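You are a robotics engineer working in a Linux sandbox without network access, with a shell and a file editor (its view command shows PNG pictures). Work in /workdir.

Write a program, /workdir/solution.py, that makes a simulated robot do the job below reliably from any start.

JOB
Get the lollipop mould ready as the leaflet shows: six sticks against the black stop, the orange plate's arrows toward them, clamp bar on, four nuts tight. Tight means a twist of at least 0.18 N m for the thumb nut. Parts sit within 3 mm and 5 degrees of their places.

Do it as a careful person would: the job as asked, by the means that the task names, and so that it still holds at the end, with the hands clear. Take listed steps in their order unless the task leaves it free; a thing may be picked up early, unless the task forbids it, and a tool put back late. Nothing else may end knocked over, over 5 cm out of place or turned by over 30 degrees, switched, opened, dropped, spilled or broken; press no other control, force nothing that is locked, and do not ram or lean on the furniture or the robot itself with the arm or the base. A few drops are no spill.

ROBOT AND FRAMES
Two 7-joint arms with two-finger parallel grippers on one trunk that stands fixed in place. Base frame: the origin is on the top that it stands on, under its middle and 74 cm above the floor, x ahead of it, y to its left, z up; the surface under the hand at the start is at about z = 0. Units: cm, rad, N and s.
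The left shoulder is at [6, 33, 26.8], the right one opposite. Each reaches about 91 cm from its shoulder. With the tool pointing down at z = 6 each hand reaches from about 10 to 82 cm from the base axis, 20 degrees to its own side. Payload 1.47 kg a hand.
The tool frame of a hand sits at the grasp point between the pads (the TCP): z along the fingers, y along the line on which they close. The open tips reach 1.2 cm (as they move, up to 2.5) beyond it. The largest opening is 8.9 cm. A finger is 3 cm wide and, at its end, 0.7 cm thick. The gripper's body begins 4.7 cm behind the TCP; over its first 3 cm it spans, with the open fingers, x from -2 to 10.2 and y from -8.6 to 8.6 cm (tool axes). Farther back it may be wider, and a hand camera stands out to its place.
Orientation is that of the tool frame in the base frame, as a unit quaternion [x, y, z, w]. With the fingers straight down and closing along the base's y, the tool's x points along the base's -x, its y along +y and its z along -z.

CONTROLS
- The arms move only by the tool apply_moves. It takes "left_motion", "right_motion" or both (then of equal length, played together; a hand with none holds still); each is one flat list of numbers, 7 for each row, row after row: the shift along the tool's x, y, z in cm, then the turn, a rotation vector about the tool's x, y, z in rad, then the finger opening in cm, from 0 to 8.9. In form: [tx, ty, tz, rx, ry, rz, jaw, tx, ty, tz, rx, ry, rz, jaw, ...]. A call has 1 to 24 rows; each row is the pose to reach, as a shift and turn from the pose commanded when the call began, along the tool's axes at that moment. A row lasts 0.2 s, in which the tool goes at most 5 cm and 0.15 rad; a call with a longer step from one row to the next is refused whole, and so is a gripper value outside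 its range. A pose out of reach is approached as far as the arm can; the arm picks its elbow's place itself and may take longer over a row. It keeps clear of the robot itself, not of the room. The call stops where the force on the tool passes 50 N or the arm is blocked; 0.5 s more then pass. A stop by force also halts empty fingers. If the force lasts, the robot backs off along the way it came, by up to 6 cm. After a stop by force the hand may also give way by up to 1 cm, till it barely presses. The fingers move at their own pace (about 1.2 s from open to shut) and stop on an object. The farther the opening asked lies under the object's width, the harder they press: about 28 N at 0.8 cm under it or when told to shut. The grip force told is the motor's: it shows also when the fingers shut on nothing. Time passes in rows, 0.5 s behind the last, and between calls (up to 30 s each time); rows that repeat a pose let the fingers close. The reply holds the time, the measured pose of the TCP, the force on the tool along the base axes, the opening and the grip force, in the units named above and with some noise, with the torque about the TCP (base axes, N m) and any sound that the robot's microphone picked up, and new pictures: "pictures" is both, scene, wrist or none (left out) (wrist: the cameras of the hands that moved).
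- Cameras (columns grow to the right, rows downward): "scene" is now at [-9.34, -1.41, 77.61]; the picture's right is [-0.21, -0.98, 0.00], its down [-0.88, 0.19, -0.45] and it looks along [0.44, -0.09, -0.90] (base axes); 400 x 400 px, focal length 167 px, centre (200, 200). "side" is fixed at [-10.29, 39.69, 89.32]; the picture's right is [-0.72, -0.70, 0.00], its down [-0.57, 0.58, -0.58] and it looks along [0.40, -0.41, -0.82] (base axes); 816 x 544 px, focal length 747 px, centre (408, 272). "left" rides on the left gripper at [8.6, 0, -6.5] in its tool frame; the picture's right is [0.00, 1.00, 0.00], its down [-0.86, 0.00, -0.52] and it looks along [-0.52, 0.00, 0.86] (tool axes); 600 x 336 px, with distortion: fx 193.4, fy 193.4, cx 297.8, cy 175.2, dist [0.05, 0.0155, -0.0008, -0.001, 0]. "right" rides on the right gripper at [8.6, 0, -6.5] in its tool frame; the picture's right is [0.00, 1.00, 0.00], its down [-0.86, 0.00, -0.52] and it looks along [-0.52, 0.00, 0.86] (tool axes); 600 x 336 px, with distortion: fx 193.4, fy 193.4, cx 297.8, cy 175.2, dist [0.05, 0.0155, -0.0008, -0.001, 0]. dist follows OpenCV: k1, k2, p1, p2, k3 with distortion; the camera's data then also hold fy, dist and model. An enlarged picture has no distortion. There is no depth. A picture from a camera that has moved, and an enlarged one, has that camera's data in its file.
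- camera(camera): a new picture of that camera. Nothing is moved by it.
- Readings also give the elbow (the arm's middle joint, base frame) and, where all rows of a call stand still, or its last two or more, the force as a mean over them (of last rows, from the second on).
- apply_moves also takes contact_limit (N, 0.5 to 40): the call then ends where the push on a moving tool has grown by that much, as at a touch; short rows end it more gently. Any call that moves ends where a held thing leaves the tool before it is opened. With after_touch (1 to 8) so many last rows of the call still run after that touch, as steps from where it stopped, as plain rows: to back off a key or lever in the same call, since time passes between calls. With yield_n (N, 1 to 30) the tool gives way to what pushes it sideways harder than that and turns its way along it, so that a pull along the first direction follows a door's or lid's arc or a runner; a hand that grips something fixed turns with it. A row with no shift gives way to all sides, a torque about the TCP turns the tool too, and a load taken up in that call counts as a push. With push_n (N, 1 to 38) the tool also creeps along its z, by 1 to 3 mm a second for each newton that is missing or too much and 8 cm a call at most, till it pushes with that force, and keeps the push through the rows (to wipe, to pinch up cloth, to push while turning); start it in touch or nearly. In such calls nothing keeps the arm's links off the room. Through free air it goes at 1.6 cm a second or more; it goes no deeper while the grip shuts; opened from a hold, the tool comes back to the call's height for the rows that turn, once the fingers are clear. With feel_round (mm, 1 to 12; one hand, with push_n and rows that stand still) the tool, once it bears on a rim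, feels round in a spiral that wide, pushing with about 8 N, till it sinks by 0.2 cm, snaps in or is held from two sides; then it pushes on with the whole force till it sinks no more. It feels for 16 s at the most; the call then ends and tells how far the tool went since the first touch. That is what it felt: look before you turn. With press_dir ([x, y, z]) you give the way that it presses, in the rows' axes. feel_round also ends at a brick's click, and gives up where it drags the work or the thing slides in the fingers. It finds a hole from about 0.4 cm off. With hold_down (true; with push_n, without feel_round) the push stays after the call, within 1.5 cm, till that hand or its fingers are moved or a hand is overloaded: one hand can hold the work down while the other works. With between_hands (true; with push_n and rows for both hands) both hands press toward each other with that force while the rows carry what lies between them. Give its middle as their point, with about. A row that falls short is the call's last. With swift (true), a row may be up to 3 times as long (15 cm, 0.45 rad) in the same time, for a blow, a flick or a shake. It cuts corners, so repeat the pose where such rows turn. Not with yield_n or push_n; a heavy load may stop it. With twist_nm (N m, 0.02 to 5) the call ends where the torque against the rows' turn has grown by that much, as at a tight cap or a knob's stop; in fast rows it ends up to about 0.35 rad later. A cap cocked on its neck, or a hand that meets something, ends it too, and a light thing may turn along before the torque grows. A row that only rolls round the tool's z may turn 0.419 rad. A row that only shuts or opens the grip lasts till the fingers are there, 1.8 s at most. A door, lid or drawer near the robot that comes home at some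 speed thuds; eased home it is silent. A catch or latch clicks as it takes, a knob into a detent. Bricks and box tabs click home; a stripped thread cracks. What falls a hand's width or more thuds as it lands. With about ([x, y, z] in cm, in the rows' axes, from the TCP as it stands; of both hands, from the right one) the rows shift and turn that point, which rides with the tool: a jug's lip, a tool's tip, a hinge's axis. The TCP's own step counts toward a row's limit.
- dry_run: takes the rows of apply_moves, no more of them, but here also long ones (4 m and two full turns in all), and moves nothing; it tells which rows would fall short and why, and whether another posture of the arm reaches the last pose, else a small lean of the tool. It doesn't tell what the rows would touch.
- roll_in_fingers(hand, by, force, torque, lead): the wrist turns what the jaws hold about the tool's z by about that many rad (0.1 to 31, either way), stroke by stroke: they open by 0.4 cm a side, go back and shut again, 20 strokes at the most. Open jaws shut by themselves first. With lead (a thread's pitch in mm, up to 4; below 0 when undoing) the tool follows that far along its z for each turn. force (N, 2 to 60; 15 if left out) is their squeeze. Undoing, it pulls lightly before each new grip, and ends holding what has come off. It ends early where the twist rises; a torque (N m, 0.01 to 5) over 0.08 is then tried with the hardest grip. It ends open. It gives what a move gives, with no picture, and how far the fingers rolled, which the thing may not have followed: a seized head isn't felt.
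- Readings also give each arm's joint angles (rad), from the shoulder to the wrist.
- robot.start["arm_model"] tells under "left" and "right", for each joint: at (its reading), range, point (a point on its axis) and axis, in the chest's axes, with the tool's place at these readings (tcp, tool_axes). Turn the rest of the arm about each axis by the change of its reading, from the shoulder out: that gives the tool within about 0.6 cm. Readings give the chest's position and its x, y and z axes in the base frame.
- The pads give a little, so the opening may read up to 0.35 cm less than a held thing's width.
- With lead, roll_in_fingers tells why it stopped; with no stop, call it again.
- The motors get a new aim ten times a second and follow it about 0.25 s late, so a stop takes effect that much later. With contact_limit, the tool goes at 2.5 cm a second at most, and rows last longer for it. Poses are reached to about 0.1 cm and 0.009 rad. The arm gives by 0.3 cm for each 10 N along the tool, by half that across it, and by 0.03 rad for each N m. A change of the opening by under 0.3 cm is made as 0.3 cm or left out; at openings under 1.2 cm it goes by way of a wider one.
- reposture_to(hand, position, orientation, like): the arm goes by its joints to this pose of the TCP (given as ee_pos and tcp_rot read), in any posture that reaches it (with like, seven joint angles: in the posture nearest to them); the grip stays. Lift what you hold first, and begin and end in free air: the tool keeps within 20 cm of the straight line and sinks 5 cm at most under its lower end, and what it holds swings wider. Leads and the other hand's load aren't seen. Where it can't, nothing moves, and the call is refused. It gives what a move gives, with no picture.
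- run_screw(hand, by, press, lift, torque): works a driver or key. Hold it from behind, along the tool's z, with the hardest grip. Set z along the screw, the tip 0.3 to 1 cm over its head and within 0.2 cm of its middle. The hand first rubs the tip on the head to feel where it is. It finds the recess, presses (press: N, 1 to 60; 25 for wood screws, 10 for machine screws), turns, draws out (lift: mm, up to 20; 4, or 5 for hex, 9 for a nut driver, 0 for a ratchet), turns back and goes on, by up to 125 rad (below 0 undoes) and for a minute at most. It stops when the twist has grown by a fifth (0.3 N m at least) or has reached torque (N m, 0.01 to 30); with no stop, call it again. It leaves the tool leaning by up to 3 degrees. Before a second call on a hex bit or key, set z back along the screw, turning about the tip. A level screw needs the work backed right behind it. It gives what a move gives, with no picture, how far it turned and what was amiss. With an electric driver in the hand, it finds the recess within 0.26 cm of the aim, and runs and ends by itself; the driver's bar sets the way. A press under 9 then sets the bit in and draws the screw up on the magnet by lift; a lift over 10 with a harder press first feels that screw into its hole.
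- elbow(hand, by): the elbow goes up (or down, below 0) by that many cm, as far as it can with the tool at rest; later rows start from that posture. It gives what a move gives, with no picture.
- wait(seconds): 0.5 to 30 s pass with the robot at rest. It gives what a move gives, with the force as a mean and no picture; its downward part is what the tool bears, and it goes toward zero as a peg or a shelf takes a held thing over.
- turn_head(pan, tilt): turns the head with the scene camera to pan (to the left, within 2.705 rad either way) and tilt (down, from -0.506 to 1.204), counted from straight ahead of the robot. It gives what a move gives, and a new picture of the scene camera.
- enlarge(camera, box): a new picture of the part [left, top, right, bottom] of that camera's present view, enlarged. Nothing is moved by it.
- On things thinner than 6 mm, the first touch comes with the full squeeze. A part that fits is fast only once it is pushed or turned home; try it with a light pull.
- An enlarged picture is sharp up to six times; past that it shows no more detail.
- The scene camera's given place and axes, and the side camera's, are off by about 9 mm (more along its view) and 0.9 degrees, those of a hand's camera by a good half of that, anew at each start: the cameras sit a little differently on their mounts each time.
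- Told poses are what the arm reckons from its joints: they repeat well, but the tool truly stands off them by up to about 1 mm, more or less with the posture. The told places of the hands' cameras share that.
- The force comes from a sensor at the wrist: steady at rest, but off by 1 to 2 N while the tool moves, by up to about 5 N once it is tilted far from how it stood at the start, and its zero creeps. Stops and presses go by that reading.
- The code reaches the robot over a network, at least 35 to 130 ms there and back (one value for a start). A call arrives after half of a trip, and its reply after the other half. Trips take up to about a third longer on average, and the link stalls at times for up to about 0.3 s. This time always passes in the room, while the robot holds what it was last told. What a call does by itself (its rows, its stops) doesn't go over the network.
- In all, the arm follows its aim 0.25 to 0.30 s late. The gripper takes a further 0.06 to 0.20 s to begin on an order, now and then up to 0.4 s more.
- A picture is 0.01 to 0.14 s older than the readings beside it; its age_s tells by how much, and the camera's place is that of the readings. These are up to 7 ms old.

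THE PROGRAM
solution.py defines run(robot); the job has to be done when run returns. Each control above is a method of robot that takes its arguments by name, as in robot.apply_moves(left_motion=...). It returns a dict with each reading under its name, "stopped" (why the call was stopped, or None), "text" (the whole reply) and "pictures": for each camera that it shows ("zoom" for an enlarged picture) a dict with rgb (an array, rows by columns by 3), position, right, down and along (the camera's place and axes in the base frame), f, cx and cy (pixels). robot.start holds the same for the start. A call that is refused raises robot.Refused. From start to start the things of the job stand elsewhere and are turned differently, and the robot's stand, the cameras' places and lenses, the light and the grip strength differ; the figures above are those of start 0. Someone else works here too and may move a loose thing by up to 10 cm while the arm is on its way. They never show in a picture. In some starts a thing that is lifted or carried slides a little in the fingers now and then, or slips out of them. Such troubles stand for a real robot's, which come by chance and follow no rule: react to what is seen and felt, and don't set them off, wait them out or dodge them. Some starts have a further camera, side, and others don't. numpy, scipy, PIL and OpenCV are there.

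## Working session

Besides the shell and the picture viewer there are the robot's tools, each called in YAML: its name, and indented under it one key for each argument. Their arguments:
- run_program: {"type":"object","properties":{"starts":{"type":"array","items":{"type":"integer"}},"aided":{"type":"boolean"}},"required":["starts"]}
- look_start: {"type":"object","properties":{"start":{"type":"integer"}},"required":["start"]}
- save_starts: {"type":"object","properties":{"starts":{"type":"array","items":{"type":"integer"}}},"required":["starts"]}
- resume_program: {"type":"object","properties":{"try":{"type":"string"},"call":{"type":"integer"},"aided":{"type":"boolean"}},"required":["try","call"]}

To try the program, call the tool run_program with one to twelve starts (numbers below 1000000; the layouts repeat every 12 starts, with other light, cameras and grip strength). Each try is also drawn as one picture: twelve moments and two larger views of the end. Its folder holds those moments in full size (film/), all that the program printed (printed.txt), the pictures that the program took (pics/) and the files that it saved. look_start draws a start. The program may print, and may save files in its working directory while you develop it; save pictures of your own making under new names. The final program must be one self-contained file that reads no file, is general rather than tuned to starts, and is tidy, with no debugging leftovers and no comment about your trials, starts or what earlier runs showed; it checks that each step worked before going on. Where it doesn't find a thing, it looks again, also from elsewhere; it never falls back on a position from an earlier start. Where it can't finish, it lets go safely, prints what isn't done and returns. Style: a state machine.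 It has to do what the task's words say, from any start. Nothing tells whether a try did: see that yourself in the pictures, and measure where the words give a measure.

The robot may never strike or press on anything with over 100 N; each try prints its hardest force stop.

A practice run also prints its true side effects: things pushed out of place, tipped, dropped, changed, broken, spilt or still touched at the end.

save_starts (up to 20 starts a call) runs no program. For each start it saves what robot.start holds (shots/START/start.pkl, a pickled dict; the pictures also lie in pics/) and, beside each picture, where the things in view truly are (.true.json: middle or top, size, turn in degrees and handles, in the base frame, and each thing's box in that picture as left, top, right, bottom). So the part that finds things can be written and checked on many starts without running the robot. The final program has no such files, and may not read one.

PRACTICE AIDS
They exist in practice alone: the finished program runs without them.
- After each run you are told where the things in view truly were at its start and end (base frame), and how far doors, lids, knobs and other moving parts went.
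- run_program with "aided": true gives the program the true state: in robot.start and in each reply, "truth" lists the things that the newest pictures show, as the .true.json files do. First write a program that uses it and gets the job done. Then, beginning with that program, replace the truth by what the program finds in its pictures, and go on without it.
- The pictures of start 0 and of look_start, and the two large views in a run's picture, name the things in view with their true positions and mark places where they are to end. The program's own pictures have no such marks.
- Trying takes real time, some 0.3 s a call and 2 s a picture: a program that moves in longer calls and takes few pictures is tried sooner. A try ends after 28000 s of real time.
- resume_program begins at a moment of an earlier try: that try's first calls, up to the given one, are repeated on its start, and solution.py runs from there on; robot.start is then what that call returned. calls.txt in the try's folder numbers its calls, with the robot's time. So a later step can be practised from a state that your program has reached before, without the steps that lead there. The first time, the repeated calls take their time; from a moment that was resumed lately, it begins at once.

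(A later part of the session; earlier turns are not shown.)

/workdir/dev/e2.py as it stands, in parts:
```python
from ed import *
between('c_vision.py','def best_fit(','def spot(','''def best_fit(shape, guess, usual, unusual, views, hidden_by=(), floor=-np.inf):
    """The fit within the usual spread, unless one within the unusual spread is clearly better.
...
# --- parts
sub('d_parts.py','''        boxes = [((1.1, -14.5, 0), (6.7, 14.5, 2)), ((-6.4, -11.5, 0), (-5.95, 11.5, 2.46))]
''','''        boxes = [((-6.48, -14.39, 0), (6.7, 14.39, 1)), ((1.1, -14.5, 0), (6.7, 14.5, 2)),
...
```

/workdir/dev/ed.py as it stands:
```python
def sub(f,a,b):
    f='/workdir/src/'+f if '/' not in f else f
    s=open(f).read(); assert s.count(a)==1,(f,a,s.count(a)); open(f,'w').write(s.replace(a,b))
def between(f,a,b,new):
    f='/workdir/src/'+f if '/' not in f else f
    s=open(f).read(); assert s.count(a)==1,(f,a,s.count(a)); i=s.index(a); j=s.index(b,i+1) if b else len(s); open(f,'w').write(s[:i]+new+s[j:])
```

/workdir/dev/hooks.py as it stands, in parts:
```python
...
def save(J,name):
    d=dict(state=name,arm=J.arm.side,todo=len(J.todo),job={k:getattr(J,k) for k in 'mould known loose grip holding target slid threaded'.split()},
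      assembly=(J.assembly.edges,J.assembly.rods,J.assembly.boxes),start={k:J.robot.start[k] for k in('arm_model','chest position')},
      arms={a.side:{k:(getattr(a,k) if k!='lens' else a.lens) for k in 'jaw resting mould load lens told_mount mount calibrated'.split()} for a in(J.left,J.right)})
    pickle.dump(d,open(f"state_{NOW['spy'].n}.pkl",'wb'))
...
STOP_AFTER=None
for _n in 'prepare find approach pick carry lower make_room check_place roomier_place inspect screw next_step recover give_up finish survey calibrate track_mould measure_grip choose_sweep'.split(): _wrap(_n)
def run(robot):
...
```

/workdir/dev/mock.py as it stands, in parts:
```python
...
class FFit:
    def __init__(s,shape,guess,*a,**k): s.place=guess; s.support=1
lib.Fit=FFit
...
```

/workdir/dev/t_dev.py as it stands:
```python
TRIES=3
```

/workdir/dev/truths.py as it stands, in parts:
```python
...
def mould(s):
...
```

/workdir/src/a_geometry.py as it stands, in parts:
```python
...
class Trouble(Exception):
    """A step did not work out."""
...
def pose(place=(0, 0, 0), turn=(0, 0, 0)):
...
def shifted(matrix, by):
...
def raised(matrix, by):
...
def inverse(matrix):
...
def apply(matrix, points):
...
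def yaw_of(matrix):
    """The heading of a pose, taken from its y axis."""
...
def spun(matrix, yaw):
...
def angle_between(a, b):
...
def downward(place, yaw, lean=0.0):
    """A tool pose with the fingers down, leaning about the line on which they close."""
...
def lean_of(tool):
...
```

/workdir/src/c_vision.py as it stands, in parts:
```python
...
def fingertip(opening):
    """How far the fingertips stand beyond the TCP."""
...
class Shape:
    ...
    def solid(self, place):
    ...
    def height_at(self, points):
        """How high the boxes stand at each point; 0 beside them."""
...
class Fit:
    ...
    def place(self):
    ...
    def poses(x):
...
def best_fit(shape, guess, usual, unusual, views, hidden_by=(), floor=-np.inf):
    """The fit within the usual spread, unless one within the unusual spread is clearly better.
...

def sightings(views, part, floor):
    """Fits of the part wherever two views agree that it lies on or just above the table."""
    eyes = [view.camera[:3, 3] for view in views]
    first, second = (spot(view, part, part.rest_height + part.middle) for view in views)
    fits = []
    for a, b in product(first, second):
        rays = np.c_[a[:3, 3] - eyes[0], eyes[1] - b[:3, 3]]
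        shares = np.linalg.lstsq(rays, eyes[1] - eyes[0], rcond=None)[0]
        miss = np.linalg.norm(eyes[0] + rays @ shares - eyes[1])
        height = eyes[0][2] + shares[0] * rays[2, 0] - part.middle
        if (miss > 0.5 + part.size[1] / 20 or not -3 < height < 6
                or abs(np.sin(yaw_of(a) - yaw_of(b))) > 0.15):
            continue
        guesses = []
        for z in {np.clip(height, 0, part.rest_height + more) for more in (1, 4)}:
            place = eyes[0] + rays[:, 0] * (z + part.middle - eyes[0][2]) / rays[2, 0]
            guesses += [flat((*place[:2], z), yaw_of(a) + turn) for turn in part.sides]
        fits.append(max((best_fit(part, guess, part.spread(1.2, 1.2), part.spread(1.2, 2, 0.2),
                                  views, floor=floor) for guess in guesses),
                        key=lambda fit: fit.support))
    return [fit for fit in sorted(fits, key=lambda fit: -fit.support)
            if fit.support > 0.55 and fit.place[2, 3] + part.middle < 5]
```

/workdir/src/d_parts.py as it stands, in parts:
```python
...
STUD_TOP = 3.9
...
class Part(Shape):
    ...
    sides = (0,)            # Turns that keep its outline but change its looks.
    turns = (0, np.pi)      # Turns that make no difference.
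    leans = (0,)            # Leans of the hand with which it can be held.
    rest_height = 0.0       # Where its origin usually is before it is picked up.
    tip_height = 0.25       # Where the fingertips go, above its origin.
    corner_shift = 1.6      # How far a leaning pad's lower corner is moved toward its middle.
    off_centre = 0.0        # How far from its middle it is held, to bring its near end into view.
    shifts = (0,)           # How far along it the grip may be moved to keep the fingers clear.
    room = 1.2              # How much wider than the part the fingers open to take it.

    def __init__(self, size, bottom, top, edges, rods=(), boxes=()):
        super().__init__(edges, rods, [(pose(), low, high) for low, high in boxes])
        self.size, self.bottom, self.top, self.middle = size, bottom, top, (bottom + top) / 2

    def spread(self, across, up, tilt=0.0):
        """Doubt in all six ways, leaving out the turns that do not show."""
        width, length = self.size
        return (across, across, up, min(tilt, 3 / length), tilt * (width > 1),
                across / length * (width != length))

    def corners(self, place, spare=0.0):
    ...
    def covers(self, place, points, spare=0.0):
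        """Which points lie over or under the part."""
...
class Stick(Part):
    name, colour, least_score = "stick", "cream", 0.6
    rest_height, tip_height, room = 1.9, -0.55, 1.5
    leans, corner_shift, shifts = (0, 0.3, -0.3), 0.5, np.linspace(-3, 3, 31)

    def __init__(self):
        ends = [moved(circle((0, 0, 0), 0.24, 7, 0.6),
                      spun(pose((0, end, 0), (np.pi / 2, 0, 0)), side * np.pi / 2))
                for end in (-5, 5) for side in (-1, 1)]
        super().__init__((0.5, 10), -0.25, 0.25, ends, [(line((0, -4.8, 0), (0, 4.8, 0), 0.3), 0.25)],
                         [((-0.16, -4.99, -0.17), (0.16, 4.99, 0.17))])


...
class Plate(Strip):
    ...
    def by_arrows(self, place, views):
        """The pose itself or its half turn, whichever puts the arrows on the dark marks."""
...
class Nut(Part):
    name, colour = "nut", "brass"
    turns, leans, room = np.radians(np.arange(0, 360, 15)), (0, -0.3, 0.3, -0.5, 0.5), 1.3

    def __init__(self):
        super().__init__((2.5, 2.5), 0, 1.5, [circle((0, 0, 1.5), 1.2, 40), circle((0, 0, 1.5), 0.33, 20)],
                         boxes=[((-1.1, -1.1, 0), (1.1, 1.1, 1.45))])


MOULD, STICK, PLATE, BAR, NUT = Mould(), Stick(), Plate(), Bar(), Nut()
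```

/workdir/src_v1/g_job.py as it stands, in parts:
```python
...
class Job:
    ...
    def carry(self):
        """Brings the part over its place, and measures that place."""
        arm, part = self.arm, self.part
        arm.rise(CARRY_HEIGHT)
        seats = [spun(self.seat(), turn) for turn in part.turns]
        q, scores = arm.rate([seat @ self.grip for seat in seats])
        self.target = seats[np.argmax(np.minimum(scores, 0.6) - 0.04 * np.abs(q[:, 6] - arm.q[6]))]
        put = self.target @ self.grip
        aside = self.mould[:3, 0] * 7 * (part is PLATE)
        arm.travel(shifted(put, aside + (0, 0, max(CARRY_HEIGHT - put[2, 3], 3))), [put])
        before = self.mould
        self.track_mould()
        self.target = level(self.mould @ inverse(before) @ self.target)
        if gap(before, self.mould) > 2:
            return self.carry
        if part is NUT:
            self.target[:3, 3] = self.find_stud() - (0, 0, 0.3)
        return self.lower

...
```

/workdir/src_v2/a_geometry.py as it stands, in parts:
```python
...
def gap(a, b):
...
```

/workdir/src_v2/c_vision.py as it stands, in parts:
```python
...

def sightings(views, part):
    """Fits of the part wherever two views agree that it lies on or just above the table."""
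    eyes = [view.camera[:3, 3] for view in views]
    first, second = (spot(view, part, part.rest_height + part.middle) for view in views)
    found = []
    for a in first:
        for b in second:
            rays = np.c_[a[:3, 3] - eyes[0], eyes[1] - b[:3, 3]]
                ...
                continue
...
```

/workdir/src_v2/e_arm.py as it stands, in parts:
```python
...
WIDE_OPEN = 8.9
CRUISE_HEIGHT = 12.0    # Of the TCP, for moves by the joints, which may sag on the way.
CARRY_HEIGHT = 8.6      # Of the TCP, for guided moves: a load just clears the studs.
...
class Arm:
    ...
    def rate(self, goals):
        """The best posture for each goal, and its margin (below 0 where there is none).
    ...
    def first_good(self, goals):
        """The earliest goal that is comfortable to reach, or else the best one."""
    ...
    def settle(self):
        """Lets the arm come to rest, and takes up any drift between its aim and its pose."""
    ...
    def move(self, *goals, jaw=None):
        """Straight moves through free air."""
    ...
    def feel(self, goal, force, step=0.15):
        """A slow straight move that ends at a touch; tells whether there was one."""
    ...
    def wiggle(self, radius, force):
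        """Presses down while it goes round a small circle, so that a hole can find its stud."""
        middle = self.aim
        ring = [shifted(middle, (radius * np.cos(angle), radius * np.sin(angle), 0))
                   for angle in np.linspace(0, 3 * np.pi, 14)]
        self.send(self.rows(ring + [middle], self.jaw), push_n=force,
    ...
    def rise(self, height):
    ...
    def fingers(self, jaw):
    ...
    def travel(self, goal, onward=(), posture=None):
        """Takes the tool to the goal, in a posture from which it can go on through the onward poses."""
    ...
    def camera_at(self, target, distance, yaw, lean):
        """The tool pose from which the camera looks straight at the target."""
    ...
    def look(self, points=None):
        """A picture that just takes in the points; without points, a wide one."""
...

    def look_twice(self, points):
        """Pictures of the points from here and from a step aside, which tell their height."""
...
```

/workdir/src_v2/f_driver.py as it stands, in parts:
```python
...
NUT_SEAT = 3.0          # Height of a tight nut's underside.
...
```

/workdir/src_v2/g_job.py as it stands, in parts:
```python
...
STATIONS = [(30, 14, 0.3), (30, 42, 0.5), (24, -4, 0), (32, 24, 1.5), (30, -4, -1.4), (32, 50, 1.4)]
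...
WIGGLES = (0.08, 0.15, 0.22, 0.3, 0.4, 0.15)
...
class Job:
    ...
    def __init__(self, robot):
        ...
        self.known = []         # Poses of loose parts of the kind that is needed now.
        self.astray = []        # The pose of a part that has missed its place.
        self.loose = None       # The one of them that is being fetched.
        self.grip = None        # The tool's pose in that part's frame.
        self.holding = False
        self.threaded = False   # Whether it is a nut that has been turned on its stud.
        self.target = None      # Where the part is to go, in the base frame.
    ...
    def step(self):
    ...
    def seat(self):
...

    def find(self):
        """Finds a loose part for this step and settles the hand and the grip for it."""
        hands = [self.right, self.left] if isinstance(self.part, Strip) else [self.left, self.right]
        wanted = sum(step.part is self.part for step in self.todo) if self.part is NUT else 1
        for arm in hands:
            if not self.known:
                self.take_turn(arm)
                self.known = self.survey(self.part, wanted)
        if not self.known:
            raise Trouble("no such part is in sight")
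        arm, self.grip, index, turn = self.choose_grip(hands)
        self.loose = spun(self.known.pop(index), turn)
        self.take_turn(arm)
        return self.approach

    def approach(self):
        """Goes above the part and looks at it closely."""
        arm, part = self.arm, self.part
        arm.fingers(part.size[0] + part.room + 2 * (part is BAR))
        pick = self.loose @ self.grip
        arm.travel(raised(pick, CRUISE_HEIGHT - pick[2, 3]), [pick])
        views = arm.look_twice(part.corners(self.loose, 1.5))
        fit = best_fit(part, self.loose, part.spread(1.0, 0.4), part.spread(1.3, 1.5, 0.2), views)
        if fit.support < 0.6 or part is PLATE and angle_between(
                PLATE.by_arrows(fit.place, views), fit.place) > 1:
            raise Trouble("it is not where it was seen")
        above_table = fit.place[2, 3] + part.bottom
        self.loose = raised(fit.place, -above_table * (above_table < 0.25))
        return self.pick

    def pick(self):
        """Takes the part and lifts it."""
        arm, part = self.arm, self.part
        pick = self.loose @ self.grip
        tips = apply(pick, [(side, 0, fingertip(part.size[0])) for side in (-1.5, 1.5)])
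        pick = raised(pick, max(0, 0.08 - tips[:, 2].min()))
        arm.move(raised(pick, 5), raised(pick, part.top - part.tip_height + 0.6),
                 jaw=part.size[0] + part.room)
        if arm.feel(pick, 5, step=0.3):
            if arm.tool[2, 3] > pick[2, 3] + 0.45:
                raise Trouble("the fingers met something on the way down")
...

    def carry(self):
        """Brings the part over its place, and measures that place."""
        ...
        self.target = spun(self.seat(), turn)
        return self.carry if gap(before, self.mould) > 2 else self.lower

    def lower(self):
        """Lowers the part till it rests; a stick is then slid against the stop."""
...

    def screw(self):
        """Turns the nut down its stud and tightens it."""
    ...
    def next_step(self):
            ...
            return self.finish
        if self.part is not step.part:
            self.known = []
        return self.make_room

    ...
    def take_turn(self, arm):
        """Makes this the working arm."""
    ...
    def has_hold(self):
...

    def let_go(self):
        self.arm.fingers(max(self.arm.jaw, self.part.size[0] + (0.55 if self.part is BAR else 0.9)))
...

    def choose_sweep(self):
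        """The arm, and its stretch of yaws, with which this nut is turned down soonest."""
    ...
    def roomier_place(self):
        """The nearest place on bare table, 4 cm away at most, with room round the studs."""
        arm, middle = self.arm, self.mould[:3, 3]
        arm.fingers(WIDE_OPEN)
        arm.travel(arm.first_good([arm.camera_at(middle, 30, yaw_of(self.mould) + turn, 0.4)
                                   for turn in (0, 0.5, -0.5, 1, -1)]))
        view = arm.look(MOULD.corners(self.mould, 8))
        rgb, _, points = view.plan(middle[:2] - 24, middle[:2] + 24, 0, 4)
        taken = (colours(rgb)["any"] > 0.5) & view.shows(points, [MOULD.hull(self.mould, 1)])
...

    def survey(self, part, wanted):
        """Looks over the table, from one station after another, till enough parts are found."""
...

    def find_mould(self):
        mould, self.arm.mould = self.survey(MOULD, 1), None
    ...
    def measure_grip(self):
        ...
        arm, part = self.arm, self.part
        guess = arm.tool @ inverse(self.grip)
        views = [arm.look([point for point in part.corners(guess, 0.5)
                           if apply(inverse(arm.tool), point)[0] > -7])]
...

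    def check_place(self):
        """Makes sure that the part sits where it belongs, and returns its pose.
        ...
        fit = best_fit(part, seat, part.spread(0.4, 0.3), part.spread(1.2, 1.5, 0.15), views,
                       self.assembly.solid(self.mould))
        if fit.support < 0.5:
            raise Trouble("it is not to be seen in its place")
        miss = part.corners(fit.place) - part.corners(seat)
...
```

```bash
cd /workdir/dev; cat > e3.py <<'E'
from ed import *
sub('c_vision.py','def sightings(views, part, floor):','def sightings(views, part):')
sub('c_vision.py','''        fits.append(max((best_fit(part, guess, part.spread(1.2, 1.2), part.spread(1.2, 2, 0.2),
                                  views, floor=floor) for guess in guesses),
                        key=lambda fit: fit.support))
''','''        fits.append(max((best_fit(part, guess, part.spread(1.2, 1.2), part.spread(1.2, 2, 0.2), views)
                         for guess in guesses), key=lambda fit: fit.support))
''')
G='g_job.py'
sub(G,'''        self.astray = []        # The pose of a part that has missed its place.
        self.loose = None       # The one of them that is being fetched.
''','''        self.loose = None       # The one of them that is being fetched.
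        self.astray = []        # The pose of a part that has missed its place.
        self.missed = []        # Poses of the tool at which it did not get a part.
''')
between(G,'    def find(self):','    def carry(self):','''    def find(self):
        """Finds a loose part for this step and settles the hand and the grip for it."""
        hands = [self.right, self.left] if isinstance(self.part, Strip) else [self.left, self.right]
        wanted = sum(step.part is self.part for step in self.todo) if self.part is NUT else 1
        for arm in hands[::-1] if self.step.failures % 4 == 3 else hands:
            if not self.known:
                self.take_turn(arm)
                self.known = self.survey(self.part, wanted + 9 * (self.step.failures >= 3))
        if not self.known:
            raise Trouble("no such part is in sight")
        arm, self.grip, index, turn = self.choose_grip(hands)
        self.loose = spun(self.known.pop(index), turn)
        self.take_turn(arm)
        return self.approach

    def approach(self):
        """Goes above the part and looks at it closely."""
        arm, part = self.arm, self.part
        pick = self.loose @ self.grip
        arm.fingers(part.size[0] + part.room + 2 * (part is BAR))
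        self.missed.append(pick)
        arm.travel(raised(pick, CRUISE_HEIGHT - pick[2, 3]), [pick])
        views = arm.look_twice(part.corners(self.loose, 1.5))
        fit = best_fit(part, self.loose, part.spread(1.0, 0.4), part.spread(1.3, 1.5, 0.2), views,
                       floor=-part.bottom)
        if fit.support < 0.6 or part is PLATE and angle_between(
                PLATE.by_arrows(fit.place, views), fit.place) > 1:
            raise Trouble("it is not where it was seen")
        self.missed.pop()
        above_table = fit.place[2, 3] + part.bottom
        self.loose = raised(fit.place, -above_table * (above_table < 0.25))
        return self.pick

    def pick(self):
        """Takes the part, where the fingers have room, and lifts it."""
        arm, part = self.arm, self.part
        grips = np.array([shifted(self.grip, (0, y, 0)) for y in part.shifts])
        self.grip = grips[np.argmin(self.hindrance(self.loose @ grips) + 0.1 * np.abs(part.shifts))]
        pick = self.loose @ self.grip
        pick = raised(pick, self.overlap(pick))
        self.missed.append(pick)
        arm.move(raised(pick, 5), raised(pick, part.top - part.tip_height + 0.6),
                 jaw=part.size[0] + part.room)
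        if arm.feel(pick, 5, step=0.3):
            if arm.tool[2, 3] > pick[2, 3] + 0.45:
                raise Trouble("the fingers met something on the way down")
            arm.move(raised(arm.aim, 0.1))
        arm.fingers(max(0, part.size[0] - 0.9))
        if not self.has_hold():
            raise Trouble("the fingers did not get hold of it")
        x, _, z = apply(inverse(self.loose @ self.grip), arm.tool[:3, 3])
        self.grip = self.grip @ pose((x, 0, z))
        if arm.feel(raised(arm.aim, 1.5), 7, step=0.5):
            raise Trouble("it does not come up with the fingers")
        self.holding, self.missed = True, self.missed[:-1]
        width, length = part.size
        arm.load = [(*apply(inverse(self.grip), (0, y, 0)), width / 2)
                    for y in np.linspace(-1, 1, 5) * (length - width) / 2]
        arm.rise(CARRY_HEIGHT)
        self.check_hold()
        return self.carry

''')
sub(G,'''        return self.carry if gap(before, self.mould) > 2 else self.lower
''','''        if gap(before, self.mould) > 2:
            return self.carry
        return self.lay if part is STICK else self.lower
''')
between(G,'    def lower(self):','    def screw(self):','''    def lay(self):
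        """Lays a stick in its grooves and slides it against the stop.

        Fingers that hold it off its middle may come down on the comb; it then sinks in by itself.
        """
        arm, away = self.arm, self.mould[:3, 0]
        spare = 0.55 if self.step.failures % 2 else 0.25
        put = shifted(self.target, spare * away) @ self.grip
        on_comb = self.overlap(put) > 0.75
        if on_comb:
            put = shifted(put, (0.15 - spare) * away)
        arm.move(raised(put, arm.aim[2, 3] - put[2, 3]), raised(put, 1.3))
        arm.feel(raised(put, -0.3), 3, step=0.2)
        height = arm.tool[2, 3] - put[2, 3]
        self.check_hold()
        if height > (1.1 if on_comb else 0.65):
            raise Trouble(f"it came to rest {10 * height:.0f} mm too high")
        if not on_comb:
            arm.move(raised(arm.aim, 0.08))
            arm.feel(shifted(arm.aim, -(spare + 0.55) * away), 2, step=0.06)
            if height > 0.3:
                arm.feel(raised(arm.aim, -height), 3)
        self.let_go()
        arm.rise(CRUISE_HEIGHT)
        return self.inspect

    def lower(self):
        """Lowers a part with holes onto its studs."""
        arm, part = self.arm, self.part
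        put = self.target @ self.grip
        arm.move(raised(put, arm.aim[2, 3] - put[2, 3]),
                 raised(put, STUD_TOP + 0.6 - self.target[2, 3]))
        arm.feel(raised(put, -0.3), 3, step=0.12 if part is NUT else 0.2)
        allowed = 0.15 if part is NUT else 0.3
        for radius in WIGGLES:
            if arm.tool[2, 3] - put[2, 3] > allowed and self.has_hold():
                arm.wiggle(radius, 4)
        height = arm.tool[2, 3] - put[2, 3]
        self.check_hold()
        if height > (allowed if part is NUT else 0.9):
            raise Trouble(f"it came to rest {10 * height:.0f} mm too high")
        self.let_go()
        arm.rise(CRUISE_HEIGHT)
        return self.screw if part is NUT else self.inspect

''')
sub(G,'''        if self.part is not step.part:
            self.known = []
''','''        if self.part is not step.part:
            self.known, self.missed = [], []
''')
between(G,'    def let_go(self):','    def choose_sweep(self):','''    def check_hold(self):
        if not self.has_hold():
            raise Trouble("it slipped out of the fingers")

    def let_go(self):
        self.arm.fingers(max(self.arm.jaw, self.part.size[0] + (0.55 if self.part is BAR else 0.9)))
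        self.holding, self.arm.load = False, []

    def overlap(self, tools):
        """How far the open fingertips would reach into the table or the mould at these poses."""
        jaw = self.part.size[0] + self.part.room
        tips = np.array([(x, side * (jaw / 2 + y), fingertip(self.part.size[0]), 1) for side in (-1, 1)
                         for x in np.linspace(-1.55, 1.55, 9) for y in (0, 0.35, 0.7)])
        tips = (tips @ np.swapaxes(inverse(self.mould) @ tools, -1, -2))[..., :3]
        return np.maximum(0, (self.assembly.height_at(tips) + 0.08 - tips[..., 2]).max(-1))

    def hindrance(self, tools):
        """A toll for picks with little room for the fingers, and for such as have failed before."""
        toll = 0.5 * np.minimum(self.overlap(tools), 1)
        for missed in self.missed:
            toll += 0.3 * ((np.linalg.norm((tools - missed)[:, :2, 3], axis=1) < 1)
                           & (tools[:, :3, 0] @ missed[:3, 0] > 0.9))
        return toll

    def choose_grip(self, hands):
        """The arm, grip, known part and turn of it with which both pick and put are easiest.

        A part that lies on the mould goes first, and one that was missed before goes last.
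        """
        part, options = self.part, []
        ways = list(product(range(len(self.known)), part.turns))
        places = np.array([spun(self.known[index], turn) for index, turn in ways])
        order = -2.0 * MOULD.covers(self.mould, places[:, :3, 3], 0.5)
        for missed in self.missed:
            order += 0.3 * (np.linalg.norm((places - missed)[:, :2, 3], axis=1) < 1.5)
        for arm, grip in product(hands, part.grips()):
            costs = order + 0.3 * abs(lean_of(grip)) + 0.25 * (arm is not hands[0])
            if options and max(option[0] for option in options) > 0.33 - costs.min():
                continue
            put = arm.rate([spun(self.seat(), turn) @ grip for turn in part.turns])[1].max()
            q, picks = arm.rate(places @ grip)
            scores = np.minimum(picks, min(put, 0.4)) + 0.02 * picks - 0.015 * np.abs(q[:, 6])
            scores -= costs + self.hindrance(places @ grip)
            options += [(score, arm, grip, *way) for score, pick, way in zip(scores, picks, ways)
                        if min(pick, put) > 0.05]
        if not options:
            raise Trouble("no hand can take it to its place")
        return max(options, key=lambda option: option[0])[1:]

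''')
sub(G,'''        arm, middle = self.arm, self.mould[:3, 3]
        arm.fingers(WIDE_OPEN)
        arm.travel(arm.first_good([arm.camera_at(middle, 30, yaw_of(self.mould) + turn, 0.4)
                                   for turn in (0, 0.5, -0.5, 1, -1)]))
        view = arm.look(MOULD.corners(self.mould, 8))
''','''        middle = self.mould[:3, 3]
        self.arm.fingers(WIDE_OPEN)
        self.hover()
        view = self.arm.look(MOULD.corners(self.mould, 8))
''')
between(G,'    def survey(self, part, wanted):','    def find_mould(self):','''    def hover(self):
        """Takes the camera high over the mould."""
        arm, middle, yaw = self.arm, self.mould[:3, 3], yaw_of(self.mould)
        arm.travel(arm.first_good([arm.camera_at(middle, 30, yaw + turn, 0.4)
                                   for turn in (0, 0.5, -0.5, 1, -1)]))

    def overviews(self, first):
        """Pairs of wide pictures: of the mould if something has gone wrong, then of the table."""
        arm = self.arm
        if self.step.failures and self.mould is not None:
            self.hover()
            yield arm.look_twice()
        for x, y, yaw in STATIONS[first:] + STATIONS[:first]:
            views = []
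            for back in (0, 6):
                arm.travel(arm.first_good([downward((x - back + out, arm.sign * (y - back), 27),
                                                    arm.sign * (yaw + turn), 0.4)
                                           for out in (0, 5) for turn in (0, 0.5, -0.5)]))
                views.append(arm.look())
            yield views

    def survey(self, part, wanted):
        """Looks over the table, from one place after another, till enough loose parts are found."""
        found = []
        taken = [self.mould @ step.seat for step in self.done if step.part is part]
        if not self.holding:
            self.arm.fingers(WIDE_OPEN)
        for views in self.overviews(1 if isinstance(part, Strip) else 0):
            for fit in sightings(views, part):
                if all(np.hypot(*(fit.place - other)[:2, 3]) > 1.5 for other in found + taken):
                    found.append(PLATE.by_arrows(fit.place, views) if part is PLATE else fit.place)
            if len(found) >= wanted:
                break
        return found

''')
between(G,'''        guess = arm.tool @ inverse(self.grip)
        views''','    def check_place(self):','''        arm.settle()
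        guess = arm.tool @ inverse(self.grip)
        views = [arm.look([point for point in part.corners(guess, 1.5 if part is STICK else 0.5)
                           if apply(inverse(arm.tool), point)[0] > -7])]
        fit = best_fit(part, guess, *part.in_hand, views)
        self.check_hold()
        if fit.support > 0.5:
            grip = inverse(fit.place) @ arm.tool
            arm.mount = shifted(arm.mount, (0, grip[0, 3] * grip[0, 1], 0))
            self.grip = shifted(grip, (-grip[0, 3], 0, 0))

''')
sub(G,'''                       self.assembly.solid(self.mould))
        if fit.support < 0.5:
            raise Trouble("it is not to be seen''','''                       self.assembly.solid(self.mould), floor=min(seat[2, 3], NUT_SEAT))
        if fit.support < 0.5:
            raise Trouble("it is not to be seen''')
P='d_parts.py'
sub(P,'''    room = 1.2              # How much wider than the part the fingers open to take it.
''','''    room = 1.2              # How much wider than the part the fingers open to take it.
    in_hand = ((0.2, 0.5, 0.01, 0, 0, 0.01),        # The usual doubt about its pose in the fingers,
               (0.3, 1.5, 0.5, 0.1, 0, 0.02))       # and the doubt after a slip.
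''')
sub(P,'''np.linspace(-3, 3, 31)
''','''np.linspace(-3, 3, 31)
    in_hand = (0.2, 0.15, 0, 0, 0, 0.01), (0.3, 0.5, 0, 0, 0, 0.01)
''')
sub(P,'''(0, -0.3, 0.3, -0.5, 0.5), 1.3
''','''(0, -0.3, 0.3, -0.5, 0.5), 1.3
    in_hand = (0.2, 0.5, 0.01, 0, 0, 0), (0.3, 1.5, 0.5, 0.15, 0, 0)
''')
sub('e_arm.py','def look_twice(self, points):','def look_twice(self, points=None):')
sub('e_arm.py','''        ring = [shifted(middle, (radius * np.cos(angle), radius * np.sin(angle), 0))
                   for angle''','''        ring = [shifted(middle, (radius * np.cos(angle), radius * np.sin(angle), 0))
                for angle''')
sub('/workdir/dev/hooks.py',"pick carry lower make_room","pick carry lay lower make_room")
sub('/workdir/dev/hooks.py',"target slid threaded'","target slid threaded missed'")
E
python3 e3.py; sed -i 's/def __init__(s,shape,guess,\*a,\*\*k): s.place=guess; s.support=1/def __init__(s,shape,guess,*a,**k): s.place=guess; s.support=1/' mock.py; python3 mock.py 0 3 10
```

```text
The mould is ready.
0 sim 736 cpu 6 {'r': 34, 'a': 388, 'short': 0} sL sL sL sL sL sL oR cR0.5 nL [L4.9] nL [L3.0] nL [L4.9] nL-0.3 [L4.9]
The mould is ready.
3 sim 746 cpu 6 {'r': 35, 'a': 403, 'short': 0} room -4.2->0.9 [3.  2.5] 0.24 sL sL sL sL sL sL oR cR nL [L4.9] nL [L3.3] nL-0.3 [L4.9] nL-0.3 [L3.8]
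The mould is ready.
10 sim 761 cpu 7 {'r': 39, 'a': 389, 'short': 1} room -1.4->1.6 [ 1.5 -0.5] -0.12 sL sL sL sL sL0.3 sL0.3 oR0.3 cR0.5 nL-0.3 [L4.9] nL-0.3 [L4.9] nL0.3 [L4.9] nL-0.5 [R3.8]
```

```bash
cd /workdir/dev; cat > e4.py <<'E'
from ed import *
between('g_job.py','''        jaw = self.part.size[0] + self.part.room
        tips =''','    def hindrance','''        width = self.part.size[0]
        tips = np.array([(x, side * ((width + self.part.room) / 2 + y), fingertip(width), 1)
                         for x in np.linspace(-1.55, 1.55, 9) for side in (-1, 1)
                         for y in (0, 0.35, 0.7)])
        tips = (tips @ np.swapaxes(tools, -1, -2))[..., :3]
        ground = self.assembly.height_at(apply(inverse(self.mould), tips))
        return np.maximum(0, ground + 0.08 - tips[..., 2]).max(-1)

''')
E
python3 e4.py; python3 mock.py 0; echo 'TRIES=5' > t_dev.py; ./mk.sh t_dev
```

```text
The mould is ready.
0 sim 736 cpu 7 {'r': 34, 'a': 388, 'short': 0} sL sL sL sL sL sL oR cR0.5 nL [L4.9] nL [L3.0] nL [L4.9] nL-0.3 [L4.9]
1579 dev/main.py
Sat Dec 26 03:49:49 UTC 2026
```

run_program:
  starts: [24,27,28,34]
  aided: true

```text
start 24: the program ran to its end; ended at 1051 s after 762 calls; force stops 0; side effects: none; picture: runs/017_start24/film.png
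truly, at the start (base frame, cm): lollipop mould base middle [18.7, -8.5, 2.0], turned -91.0 degrees; lollipop stick middle [32.4, 24.1, 1.9], turned -80.0 degrees; lollipop stick middle [33.0, 20.6, 1.9], turned -80.0 degrees; lollipop stick middle [33.7, 17.0, 1.9], turned -80.0 degrees; lollipop stick middle [34.3, 13.5, 1.9], turned -80.0 degrees; lollipop stick middle [34.9, 9.9, 1.9], turned -80.0 degrees; lollipop stick middle [35.6, 6.4, 1.9], turned -80.0 degrees; mould top plate middle [31.6, -43.6, 1.9], turned -114.0 degrees; clamp bar middle [24.3, -40.3, 1.8], turned -114.0 degrees; thumb nut middle [30.4, 30.5, 0.8], turned -100.0 degrees; thumb nut middle [16.9, 14.9, 0.8], turned -102.0 degrees; thumb nut middle [19.2, 9.8, 0.8], turned -81.0 degrees; thumb nut middle [35.3, -2.0, 0.8], turned -116.0 degrees; mould leaflet middle [52.0, -7.2, 13.3], turned -90.0 degrees; stick rest middle [34.0, 15.2, 1.1], turned -80.0 degrees; cocoa butter tub middle [63.5, 23.5, 4.8], turned -90.0 degrees
truly, at the end (base frame, cm): lollipop mould base middle [18.8, -8.4, 2.0], turned -92.0 degrees; lollipop stick middle [18.1, 1.6, 2.0], turned -92.0 degrees; lollipop stick middle [17.5, -18.4, 2.0], turned -92.0 degrees; lollipop stick middle [17.9, -2.4, 2.0], turned -92.0 degrees; lollipop stick middle [17.6, -14.4, 2.0], turned -92.0 degrees; lollipop stick middle [17.8, -6.4, 2.0], turned -92.0 degrees; lollipop stick middle [17.7, -10.4, 2.0], turned -92.0 degrees; mould top plate middle [22.5, -8.6, 2.5], turned -92.0 degrees; clamp bar middle [14.7, -8.4, 2.6], turned -92.0 degrees; thumb nut middle [22.2, -21.6, 3.7], turned -167.0 degrees; thumb nut middle [15.1, 4.8, 3.7], turned 176.0 degrees; thumb nut middle [14.4, -21.4, 3.7], turned -73.0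 degrees; thumb nut middle [22.9, 4.6, 3.7], turned -153.0 degrees; milk powder tub middle [63.5, -62.0, 4.8], turned -90.0 degrees; plate rest middle [27.9, -42.0, 0.7], turned -114.0 degrees; icing sugar tub middle [63.5, -43.5, 4.8], turned -90.0 degrees
stick 2: it does not come up with the fingers
stick 6: it came to rest 7 mm too high
stick 6: it came to rest 7 mm too high
nut 4: the left hand was stopped on its way
The mould is ready.
sim 1051s real 1431s

start 27: the program ran to its end; ended at 992 s after 695 calls; force stops 0; side effects: none; picture: runs/017_start27/film.png
truly, at the start (base frame, cm): lollipop mould base middle [14.6, -11.2, 2.0], turned -92.0 degrees; lollipop stick middle [33.9, 24.5, 1.9], turned -98.0 degrees; lollipop stick middle [33.4, 21.0, 1.9], turned -98.0 degrees; lollipop stick middle [32.8, 17.4, 1.9], turned -98.0 degrees; lollipop stick middle [32.3, 13.8, 1.9], turned -98.0 degrees; lollipop stick middle [31.8, 10.3, 1.9], turned -98.0 degrees; lollipop stick middle [31.3, 6.7, 1.9], turned -98.0 degrees; mould top plate middle [31.3, -45.2, 1.9], turned -82.0 degrees; clamp bar middle [23.3, -46.3, 1.8], turned -82.0 degrees; thumb nut middle [22.8, 28.1, 0.8], turned -113.0 degrees; thumb nut middle [6.0, 11.8, 0.8], turned -51.0 degrees; thumb nut middle [14.7, 9.2, 0.8], turned -101.0 degrees; thumb nut middle [21.6, 9.3, 0.8], turned -98.0 degrees; mould leaflet middle [50.2, -9.6, 13.3], turned -90.0 degrees; stick rest middle [32.6, 15.6, 1.1], turned -98.0 degrees; cocoa butter tub middle [58.5, 23.5, 4.8], turned -90.0 degrees
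truly, at the end (base frame, cm): lollipop mould base middle [17.8, -9.5, 2.0], turned -79.0 degrees; lollipop stick middle [15.0, 0.1, 2.0], turned -79.0 degrees; lollipop stick middle [17.9, -15.6, 2.0], turned -79.0 degrees; lollipop stick middle [18.6, -19.5, 2.0], turned -79.0 degrees; lollipop stick middle [17.1, -11.6, 2.0], turned -79.0 degrees; lollipop stick middle [16.4, -7.8, 2.0], turned -79.0 degrees; lollipop stick middle [15.6, -3.8, 2.0], turned -79.0 degrees; mould top plate middle [21.5, -8.8, 2.5], turned -79.0 degrees; clamp bar middle [13.8, -10.3, 2.6], turned 101.0 degrees; thumb nut middle [23.9, -21.7, 3.7], turned 131.0 degrees; thumb nut middle [11.3, 2.6, 3.7], turned -76.0 degrees; thumb nut middle [16.3, -23.2, 3.7], turned -99.0 degrees; thumb nut middle [18.9, 4.1, 3.7], turned -124.0 degrees; milk powder tub middle [58.5, -62.0, 4.8], turned -90.0 degrees; plate rest middle [27.3, -45.7, 0.7], turned -82.0 degrees; icing sugar tub middle [58.5, -43.5, 4.8], turned -90.0 degrees
stick 4: it does not sit right
The mould is ready.
sim 992s real 1376s

start 28: the program ran to its end; ended at 987 s after 672 calls; force stops 0; side effects: none; picture: runs/017_start28/film.png
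truly, at the start (base frame, cm): lollipop mould base middle [19.2, -13.4, 2.0], turned -92.0 degrees; lollipop stick middle [33.6, 25.3, 1.9], turned -79.0 degrees; lollipop stick middle [34.3, 21.8, 1.9], turned -79.0 degrees; lollipop stick middle [35.0, 18.2, 1.9], turned -79.0 degrees; lollipop stick middle [35.7, 14.7, 1.9], turned -79.0 degrees; lollipop stick middle [36.3, 11.2, 1.9], turned -79.0 degrees; lollipop stick middle [37.0, 7.6, 1.9], turned -79.0 degrees; mould top plate middle [30.7, -51.8, 1.9], turned -102.0 degrees; clamp bar middle [22.9, -50.2, 1.8], turned -102.0 degrees; thumb nut middle [17.9, 25.0, 0.8], turned -103.0 degrees; thumb nut middle [14.8, 12.9, 0.8], turned -93.0 degrees; thumb nut middle [20.2, 14.3, 0.8], turned -62.0 degrees; thumb nut middle [36.0, -6.7, 0.8], turned -59.0 degrees; stick rest middle [35.3, 16.4, 1.1], turned -79.0 degrees; mould leaflet middle [55.5, -14.9, 13.3], turned -88.0 degrees; cocoa butter tub middle [63.5, 18.5, 4.8], turned -90.0 degrees
truly, at the end (base frame, cm): lollipop mould base middle [20.5, -12.2, 2.0], turned -82.0 degrees; lollipop stick middle [18.2, -2.4, 2.0], turned -82.0 degrees; lollipop stick middle [20.9, -22.2, 2.0], turned -82.0 degrees; lollipop stick middle [18.6, -6.4, 2.0], turned -82.0 degrees; lollipop stick middle [19.2, -10.4, 2.0], turned -82.0 degrees; lollipop stick middle [19.9, -14.3, 2.0], turned -82.0 degrees; lollipop stick middle [20.3, -18.3, 2.0], turned -82.0 degrees; mould top plate middle [24.2, -11.6, 2.5], turned -82.0 degrees; clamp bar middle [16.5, -12.7, 2.6], turned 98.0 degrees; thumb nut middle [14.6, 0.2, 3.7], turned -133.0 degrees; thumb nut middle [26.0, -24.7, 3.7], turned -94.0 degrees; thumb nut middle [18.3, -25.7, 3.7], turned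 -60.0 degrees; thumb nut middle [22.4, 1.3, 3.7], turned -83.0 degrees; plate rest middle [26.8, -51.0, 0.7], turned -102.0 degrees; milk powder tub middle [63.5, -67.0, 4.8], turned -90.0 degrees; icing sugar tub middle [63.5, -48.5, 4.8], turned -90.0 degrees
stick 6: it came to rest 7 mm too high
The mould is ready.
sim 987s real 1379s

start 34: the program ran to its end; ended at 1314 s after 994 calls; force stops 1, the hardest at 50 N; side effects: none; picture: runs/017_start34/film.png
truly, at the start (base frame, cm): lollipop mould base middle [20.1, 14.8, 2.0], turned -96.0 degrees; lollipop stick middle [35.8, 55.6, 1.9], turned -94.0 degrees; lollipop stick middle [35.5, 52.1, 1.9], turned -94.0 degrees; lollipop stick middle [35.3, 48.5, 1.9], turned -94.0 degrees; lollipop stick middle [35.0, 44.9, 1.9], turned -94.0 degrees; lollipop stick middle [34.7, 41.3, 1.9], turned -94.0 degrees; lollipop stick middle [34.5, 37.7, 1.9], turned -94.0 degrees; mould top plate middle [22.1, -18.9, 1.9], turned -91.0 degrees; clamp bar middle [14.1, -18.9, 1.8], turned -91.0 degrees; thumb nut middle [19.0, 48.4, 0.8], turned -72.0 degrees; thumb nut middle [16.7, 35.5, 0.8], turned -68.0 degrees; thumb nut middle [18.9, 42.1, 0.8], turned -109.0 degrees; thumb nut middle [31.7, 25.3, 0.8], turned -88.0 degrees; mould leaflet middle [52.8, 18.1, 13.3], turned -92.0 degrees; icing sugar tub middle [63.5, -18.5, 4.8], turned -90.0 degrees; plate rest middle [18.1, -18.9, 0.7], turned -91.0 degrees
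truly, at the end (base frame, cm): lollipop mould base middle [20.5, 15.5, 2.0], turned -101.0 degrees; lollipop stick middle [20.6, 21.7, 2.0], turned 79.0 degrees; lollipop stick middle [19.8, 17.7, 2.0], turned 79.0 degrees; lollipop stick middle [19.1, 13.8, 2.0], turned -101.0 degrees; lollipop stick middle [18.3, 9.9, 2.0], turned 79.0 degrees; lollipop stick middle [17.6, 6.0, 2.0], turned -101.0 degrees; lollipop stick middle [21.3, 25.6, 2.0], turned 79.0 degrees; mould top plate middle [24.1, 14.9, 2.5], turned -101.0 degrees; clamp bar middle [16.4, 16.4, 2.6], turned 79.0 degrees; thumb nut middle [26.6, 27.7, 3.7], turned -117.0 degrees; thumb nut middle [19.0, 29.2, 4.3], turned -117.0 degrees; thumb nut middle [13.9, 3.5, 3.7], turned 156.0 degrees; thumb nut middle [21.6, 2.0, 3.7], turned -174.0 degrees; stick rest middle [35.1, 45.9, 1.1], turned -94.0 degrees; sprinkles tub middle [63.5, 67.0, 4.8], turned -90.0 degrees; cocoa butter tub middle [63.5, 48.5, 4.8], turned -90.0 degrees
stick 3: it does not sit right
clamp bar: it does not sit right
nut 1: the left hand was stopped on its way
nut 3: the left hand was stopped on its way
nut 4: no hand has room to turn it
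nut 4: it does not come up with the fingers
nut 4: it does not come up with the fingers
nut 4: no hand has room to turn it
nut 4: it does not come up with the fingers
Not done: nut 4
sim 1314s real 1613s
```

```bash
cd /workdir; cat > dev/tb.sh <<'E'
#!/bin/bash
# tb.sh run before after [width] : context round each TROUBLE
grep -v "dry_r every\|enlar" /workdir/runs/$1/trace.txt | sed 's/ q\[[^]]*\]//; s/stopped in row \([0-9]*\) ([a-z]* hand):/STOP\1/; s/the force on the tool changed.*/force/; s/; the commanded.*//; s/ apply / /; s/ p-\?0.000 r-\?0.000//; s/ T\[[^]]*\]//' | grep -B$2 -A$3 "${5:-TROUBLE}" | cut -c1-${4:-150}
E
chmod +x dev/tb.sh; dev/tb.sh 017_start24 13 1
```

```text
== stick 1:next_step t=76 call=62
== stick 2:find t=76 call=62
== stick 2:approach t=76 call=62
63 77.4 L1 [17.67,-13.4,11.95] y178.5 l-0.00 w2.01 g0.2 F[-0.1,-0.6,-0.1] 
64 79.8 repos L0 [33.81,17.04,11.96] y-170.2 l-0.00 w2.01 g0.1 F[0.0,-0.6,-0.2] 
67 82.6 L2 [34.58,12.26,12.01] y-170.2 l-0.00 w2.01 g0.0 F[-0.3,-0.5,0.0] 
   # fit stick [14, 15] sup 0.98 [33.73, 17.26, 1.93] y100.0 d [1.5, -0.2, -0.5, -0.0, -0.0, -1.5]
   # true ([-0.13, 0.16, -0.03], -80.0)
== stick 2:pick t=84 call=69
70 85.7 L3 [33.79,17.19,5.28] y-169.7 l0.00 w2.01 g0.1 F[0.0,-0.4,0.2] 
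71 87.3 L5 [33.75,17.21,3.94] y-169.7 l0.00 w2.01 g0.1 F[0.1,-0.5,0.1] 
72 88.7 L1 [33.75,17.21,3.94] y-169.7 l0.00 w0.49 g23.0 F[0.0,-0.5,0.4] 
73 90.6 L4 [33.73,17.23,5.43] y-169.7 l0.00 w0.0 g19.2 F[-0.1,-0.6,-0.3] STOP4 the held thing left the tool
   # TROUBLE pick it does not come up with the fingers
== stick 2:recover t=91 call=73
--
   # fit stick [50] sup 0.41 [16.91, 1.78, 6.75] y88.2 p-0.002 r0.000 d [0.0, 0.5, 0.0, -0.0, 0.0, -0.2]
   # fit stick [50] sup 0.39 [16.68, 1.78, 6.75] y88.2 p-0.002 r0.000 d [0.0, 0.3, 0.0, -0.0, 0.0, 0.1]
   # fit stick [50] sup 0.36 [16.44, 1.79, 6.75] y88.2 p-0.002 r0.000 d [-0.0, 0.2, 0.0, -0.0, -0.0, 0.4]
   # fit stick [50] sup 0.39 [16.24, 1.8, 6.75] y88.2 p-0.002 r0.000 d [0.0, -0.3, -0.0, 0.0, 0.0, 0.2]
   # fit stick [50] sup 0.31 [16.0, 1.81, 6.74] y88.2 p-0.002 r0.000 d [0.0, -0.4, -0.0, 0.0, 0.0, 0.1]
   # part in tool [-0.19, -0.0, 1.82] y90.1 p-0.001 r-0.002 true ([-0.34, 0.15, 1.87], -92.0)
== stick 6:track_mould t=273 call=233
   # fit assembly [51] sup 0.85 [18.61, -8.33, -0.01] y-1.6 p-0.001 r0.001 d [-0.2, 1.0, -0.0, -0.9, -0.8, 1.8]
   # fit assembly [51] sup 0.85 [18.61, -8.33, -0.01] y-1.6 p-0.001 r0.001 d [-0.2, 1.0, -0.0, -0.9, -0.8, 1.8]
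   # grip [-0.19, -0.0, 1.82] true ([-0.34, 0.15, 1.88], -92.0)
== stick 6:lay t=273 call=234
235 274.2 L2 [18.4,1.66,5.17] y178.3 l0.00 w0.49 g22.0 F[-0.5,-0.1,0.9] 
236 275.9 L9 [18.45,1.64,4.49] y178.3 l0.00 w0.49 g22.0 F[-0.8,0.0,1.3] STOP6 force
   # TROUBLE lay it came to rest 7 mm too high
== stick 6:recover t=276 call=236
--
   # fit stick [52] sup 0.40 [17.11, 1.91, 6.77] y88.7 p-0.001 r0.002 d [-0.0, -0.0, -0.0, 0.0, -0.0, 1.0]
   # fit stick [52] sup 0.34 [16.86, 1.91, 6.77] y88.7 p-0.001 r0.002 d [-0.0, 0.0, -0.0, 0.0, -0.0, 0.8]
   # fit stick [52] sup 0.35 [16.6, 1.92, 6.76] y88.7 p-0.001 r0.002 d [-0.0, 0.1, -0.0, 0.0, -0.0, 0.6]
   # fit stick [52] sup 0.32 [16.38, 1.92, 6.76] y88.7 p-0.001 r0.002 d [-0.0, -0.3, -0.0, 0.0, -0.0, 1.2]
   # fit stick [52] sup 0.27 [16.11, 1.93, 6.76] y88.8 p-0.001 r0.002 d [-0.1, 0.0, -0.0, 0.0, -0.0, 1.4]
   # part in tool [-0.17, -0.01, 1.82] y90.1 p-0.002 r-0.004 true ([-0.27, 0.18, 1.89], -91.0)
== stick 6:track_mould t=279 call=241
   # fit assembly [53] sup 0.85 [18.61, -8.35, 0.02] y-1.6 p-0.001 r0.000 d [0.0, -0.2, 0.3, -1.2, -0.4, -0.0]
   # fit assembly [53] sup 0.85 [18.61, -8.35, 0.02] y-1.6 p-0.001 r0.000 d [0.0, -0.2, 0.3, -1.2, -0.4, -0.0]
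   # grip [-0.17, -0.01, 1.82] true ([-0.27, 0.18, 1.89], -91.0)
== stick 6:lay t=279 call=242
243 280.3 L2 [18.64,1.62,5.14] y178.7 l0.00 w0.49 g21.8 F[-0.3,-0.1,0.7] 
244 281.9 L8 [18.65,1.62,4.5] y178.7 l0.00 w0.49 g22.2 F[-0.7,0.1,1.5] STOP6 force
   # TROUBLE lay it came to rest 7 mm too high
== stick 6:recover t=282 call=244
--
== nut 4:approach t=861 call=634
635 862.6 L1 [27.03,-23.04,11.97] y-108.6 l0.00 w3.8 g0.0 F[0.2,0.1,0.1] 
636 865.6 repos L0 [17.3,14.97,11.98] y164.8 l-0.30 w3.8 g0.1 F[-0.1,0.1,0.2] 
639 867.7 L2 [15.94,10.04,11.97] y164.8 l-0.30 w3.8 g0.1 F[0.0,0.2,0.5] 
   # fit nut [110, 111] sup 0.64 [17.08, 15.01, 0.01] y75.0 d [0.2, -0.7, 0.7, -0.0, 0.0, -0.0]
   # fit nut [110, 111] sup 0.64 [17.04, 15.01, 0.02] y75.0 p-0.002 r-0.003 d [0.1, -0.2, -10.3, -2.3, 2.9, 0.0]
   # true ([-0.15, 0.15, 0.05], -102.0)
== nut 4:pick t=869 call=641
642 870.1 L3 [17.26,14.91,4.97] y165.4 l-0.30 w3.8 g0.1 F[-0.2,0.2,-0.1] 
643 872.1 L7 [17.29,14.99,3.14] y165.2 l-0.30 w3.8 g0.1 F[-0.1,0.1,0.2] 
644 873.5 L1 [17.28,14.9,3.15] y165.4 l-0.30 w2.61 g21.4 F[-0.2,0.0,0.4] 
645 874.9 L4 [17.25,14.94,4.65] y165.4 l-0.30 w2.61 g21.4 F[-0.1,0.3,-0.3] 
646 875.9 L1 [17.29,14.89,8.66] y165.4 l-0.30 w1.58 g0.0 F[-0.2,0.1,-0.1] STOP1 the held thing left the tool
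   # TROUBLE pick the left hand was stopped on its way
== nut 4:recover t=876 call=646
```

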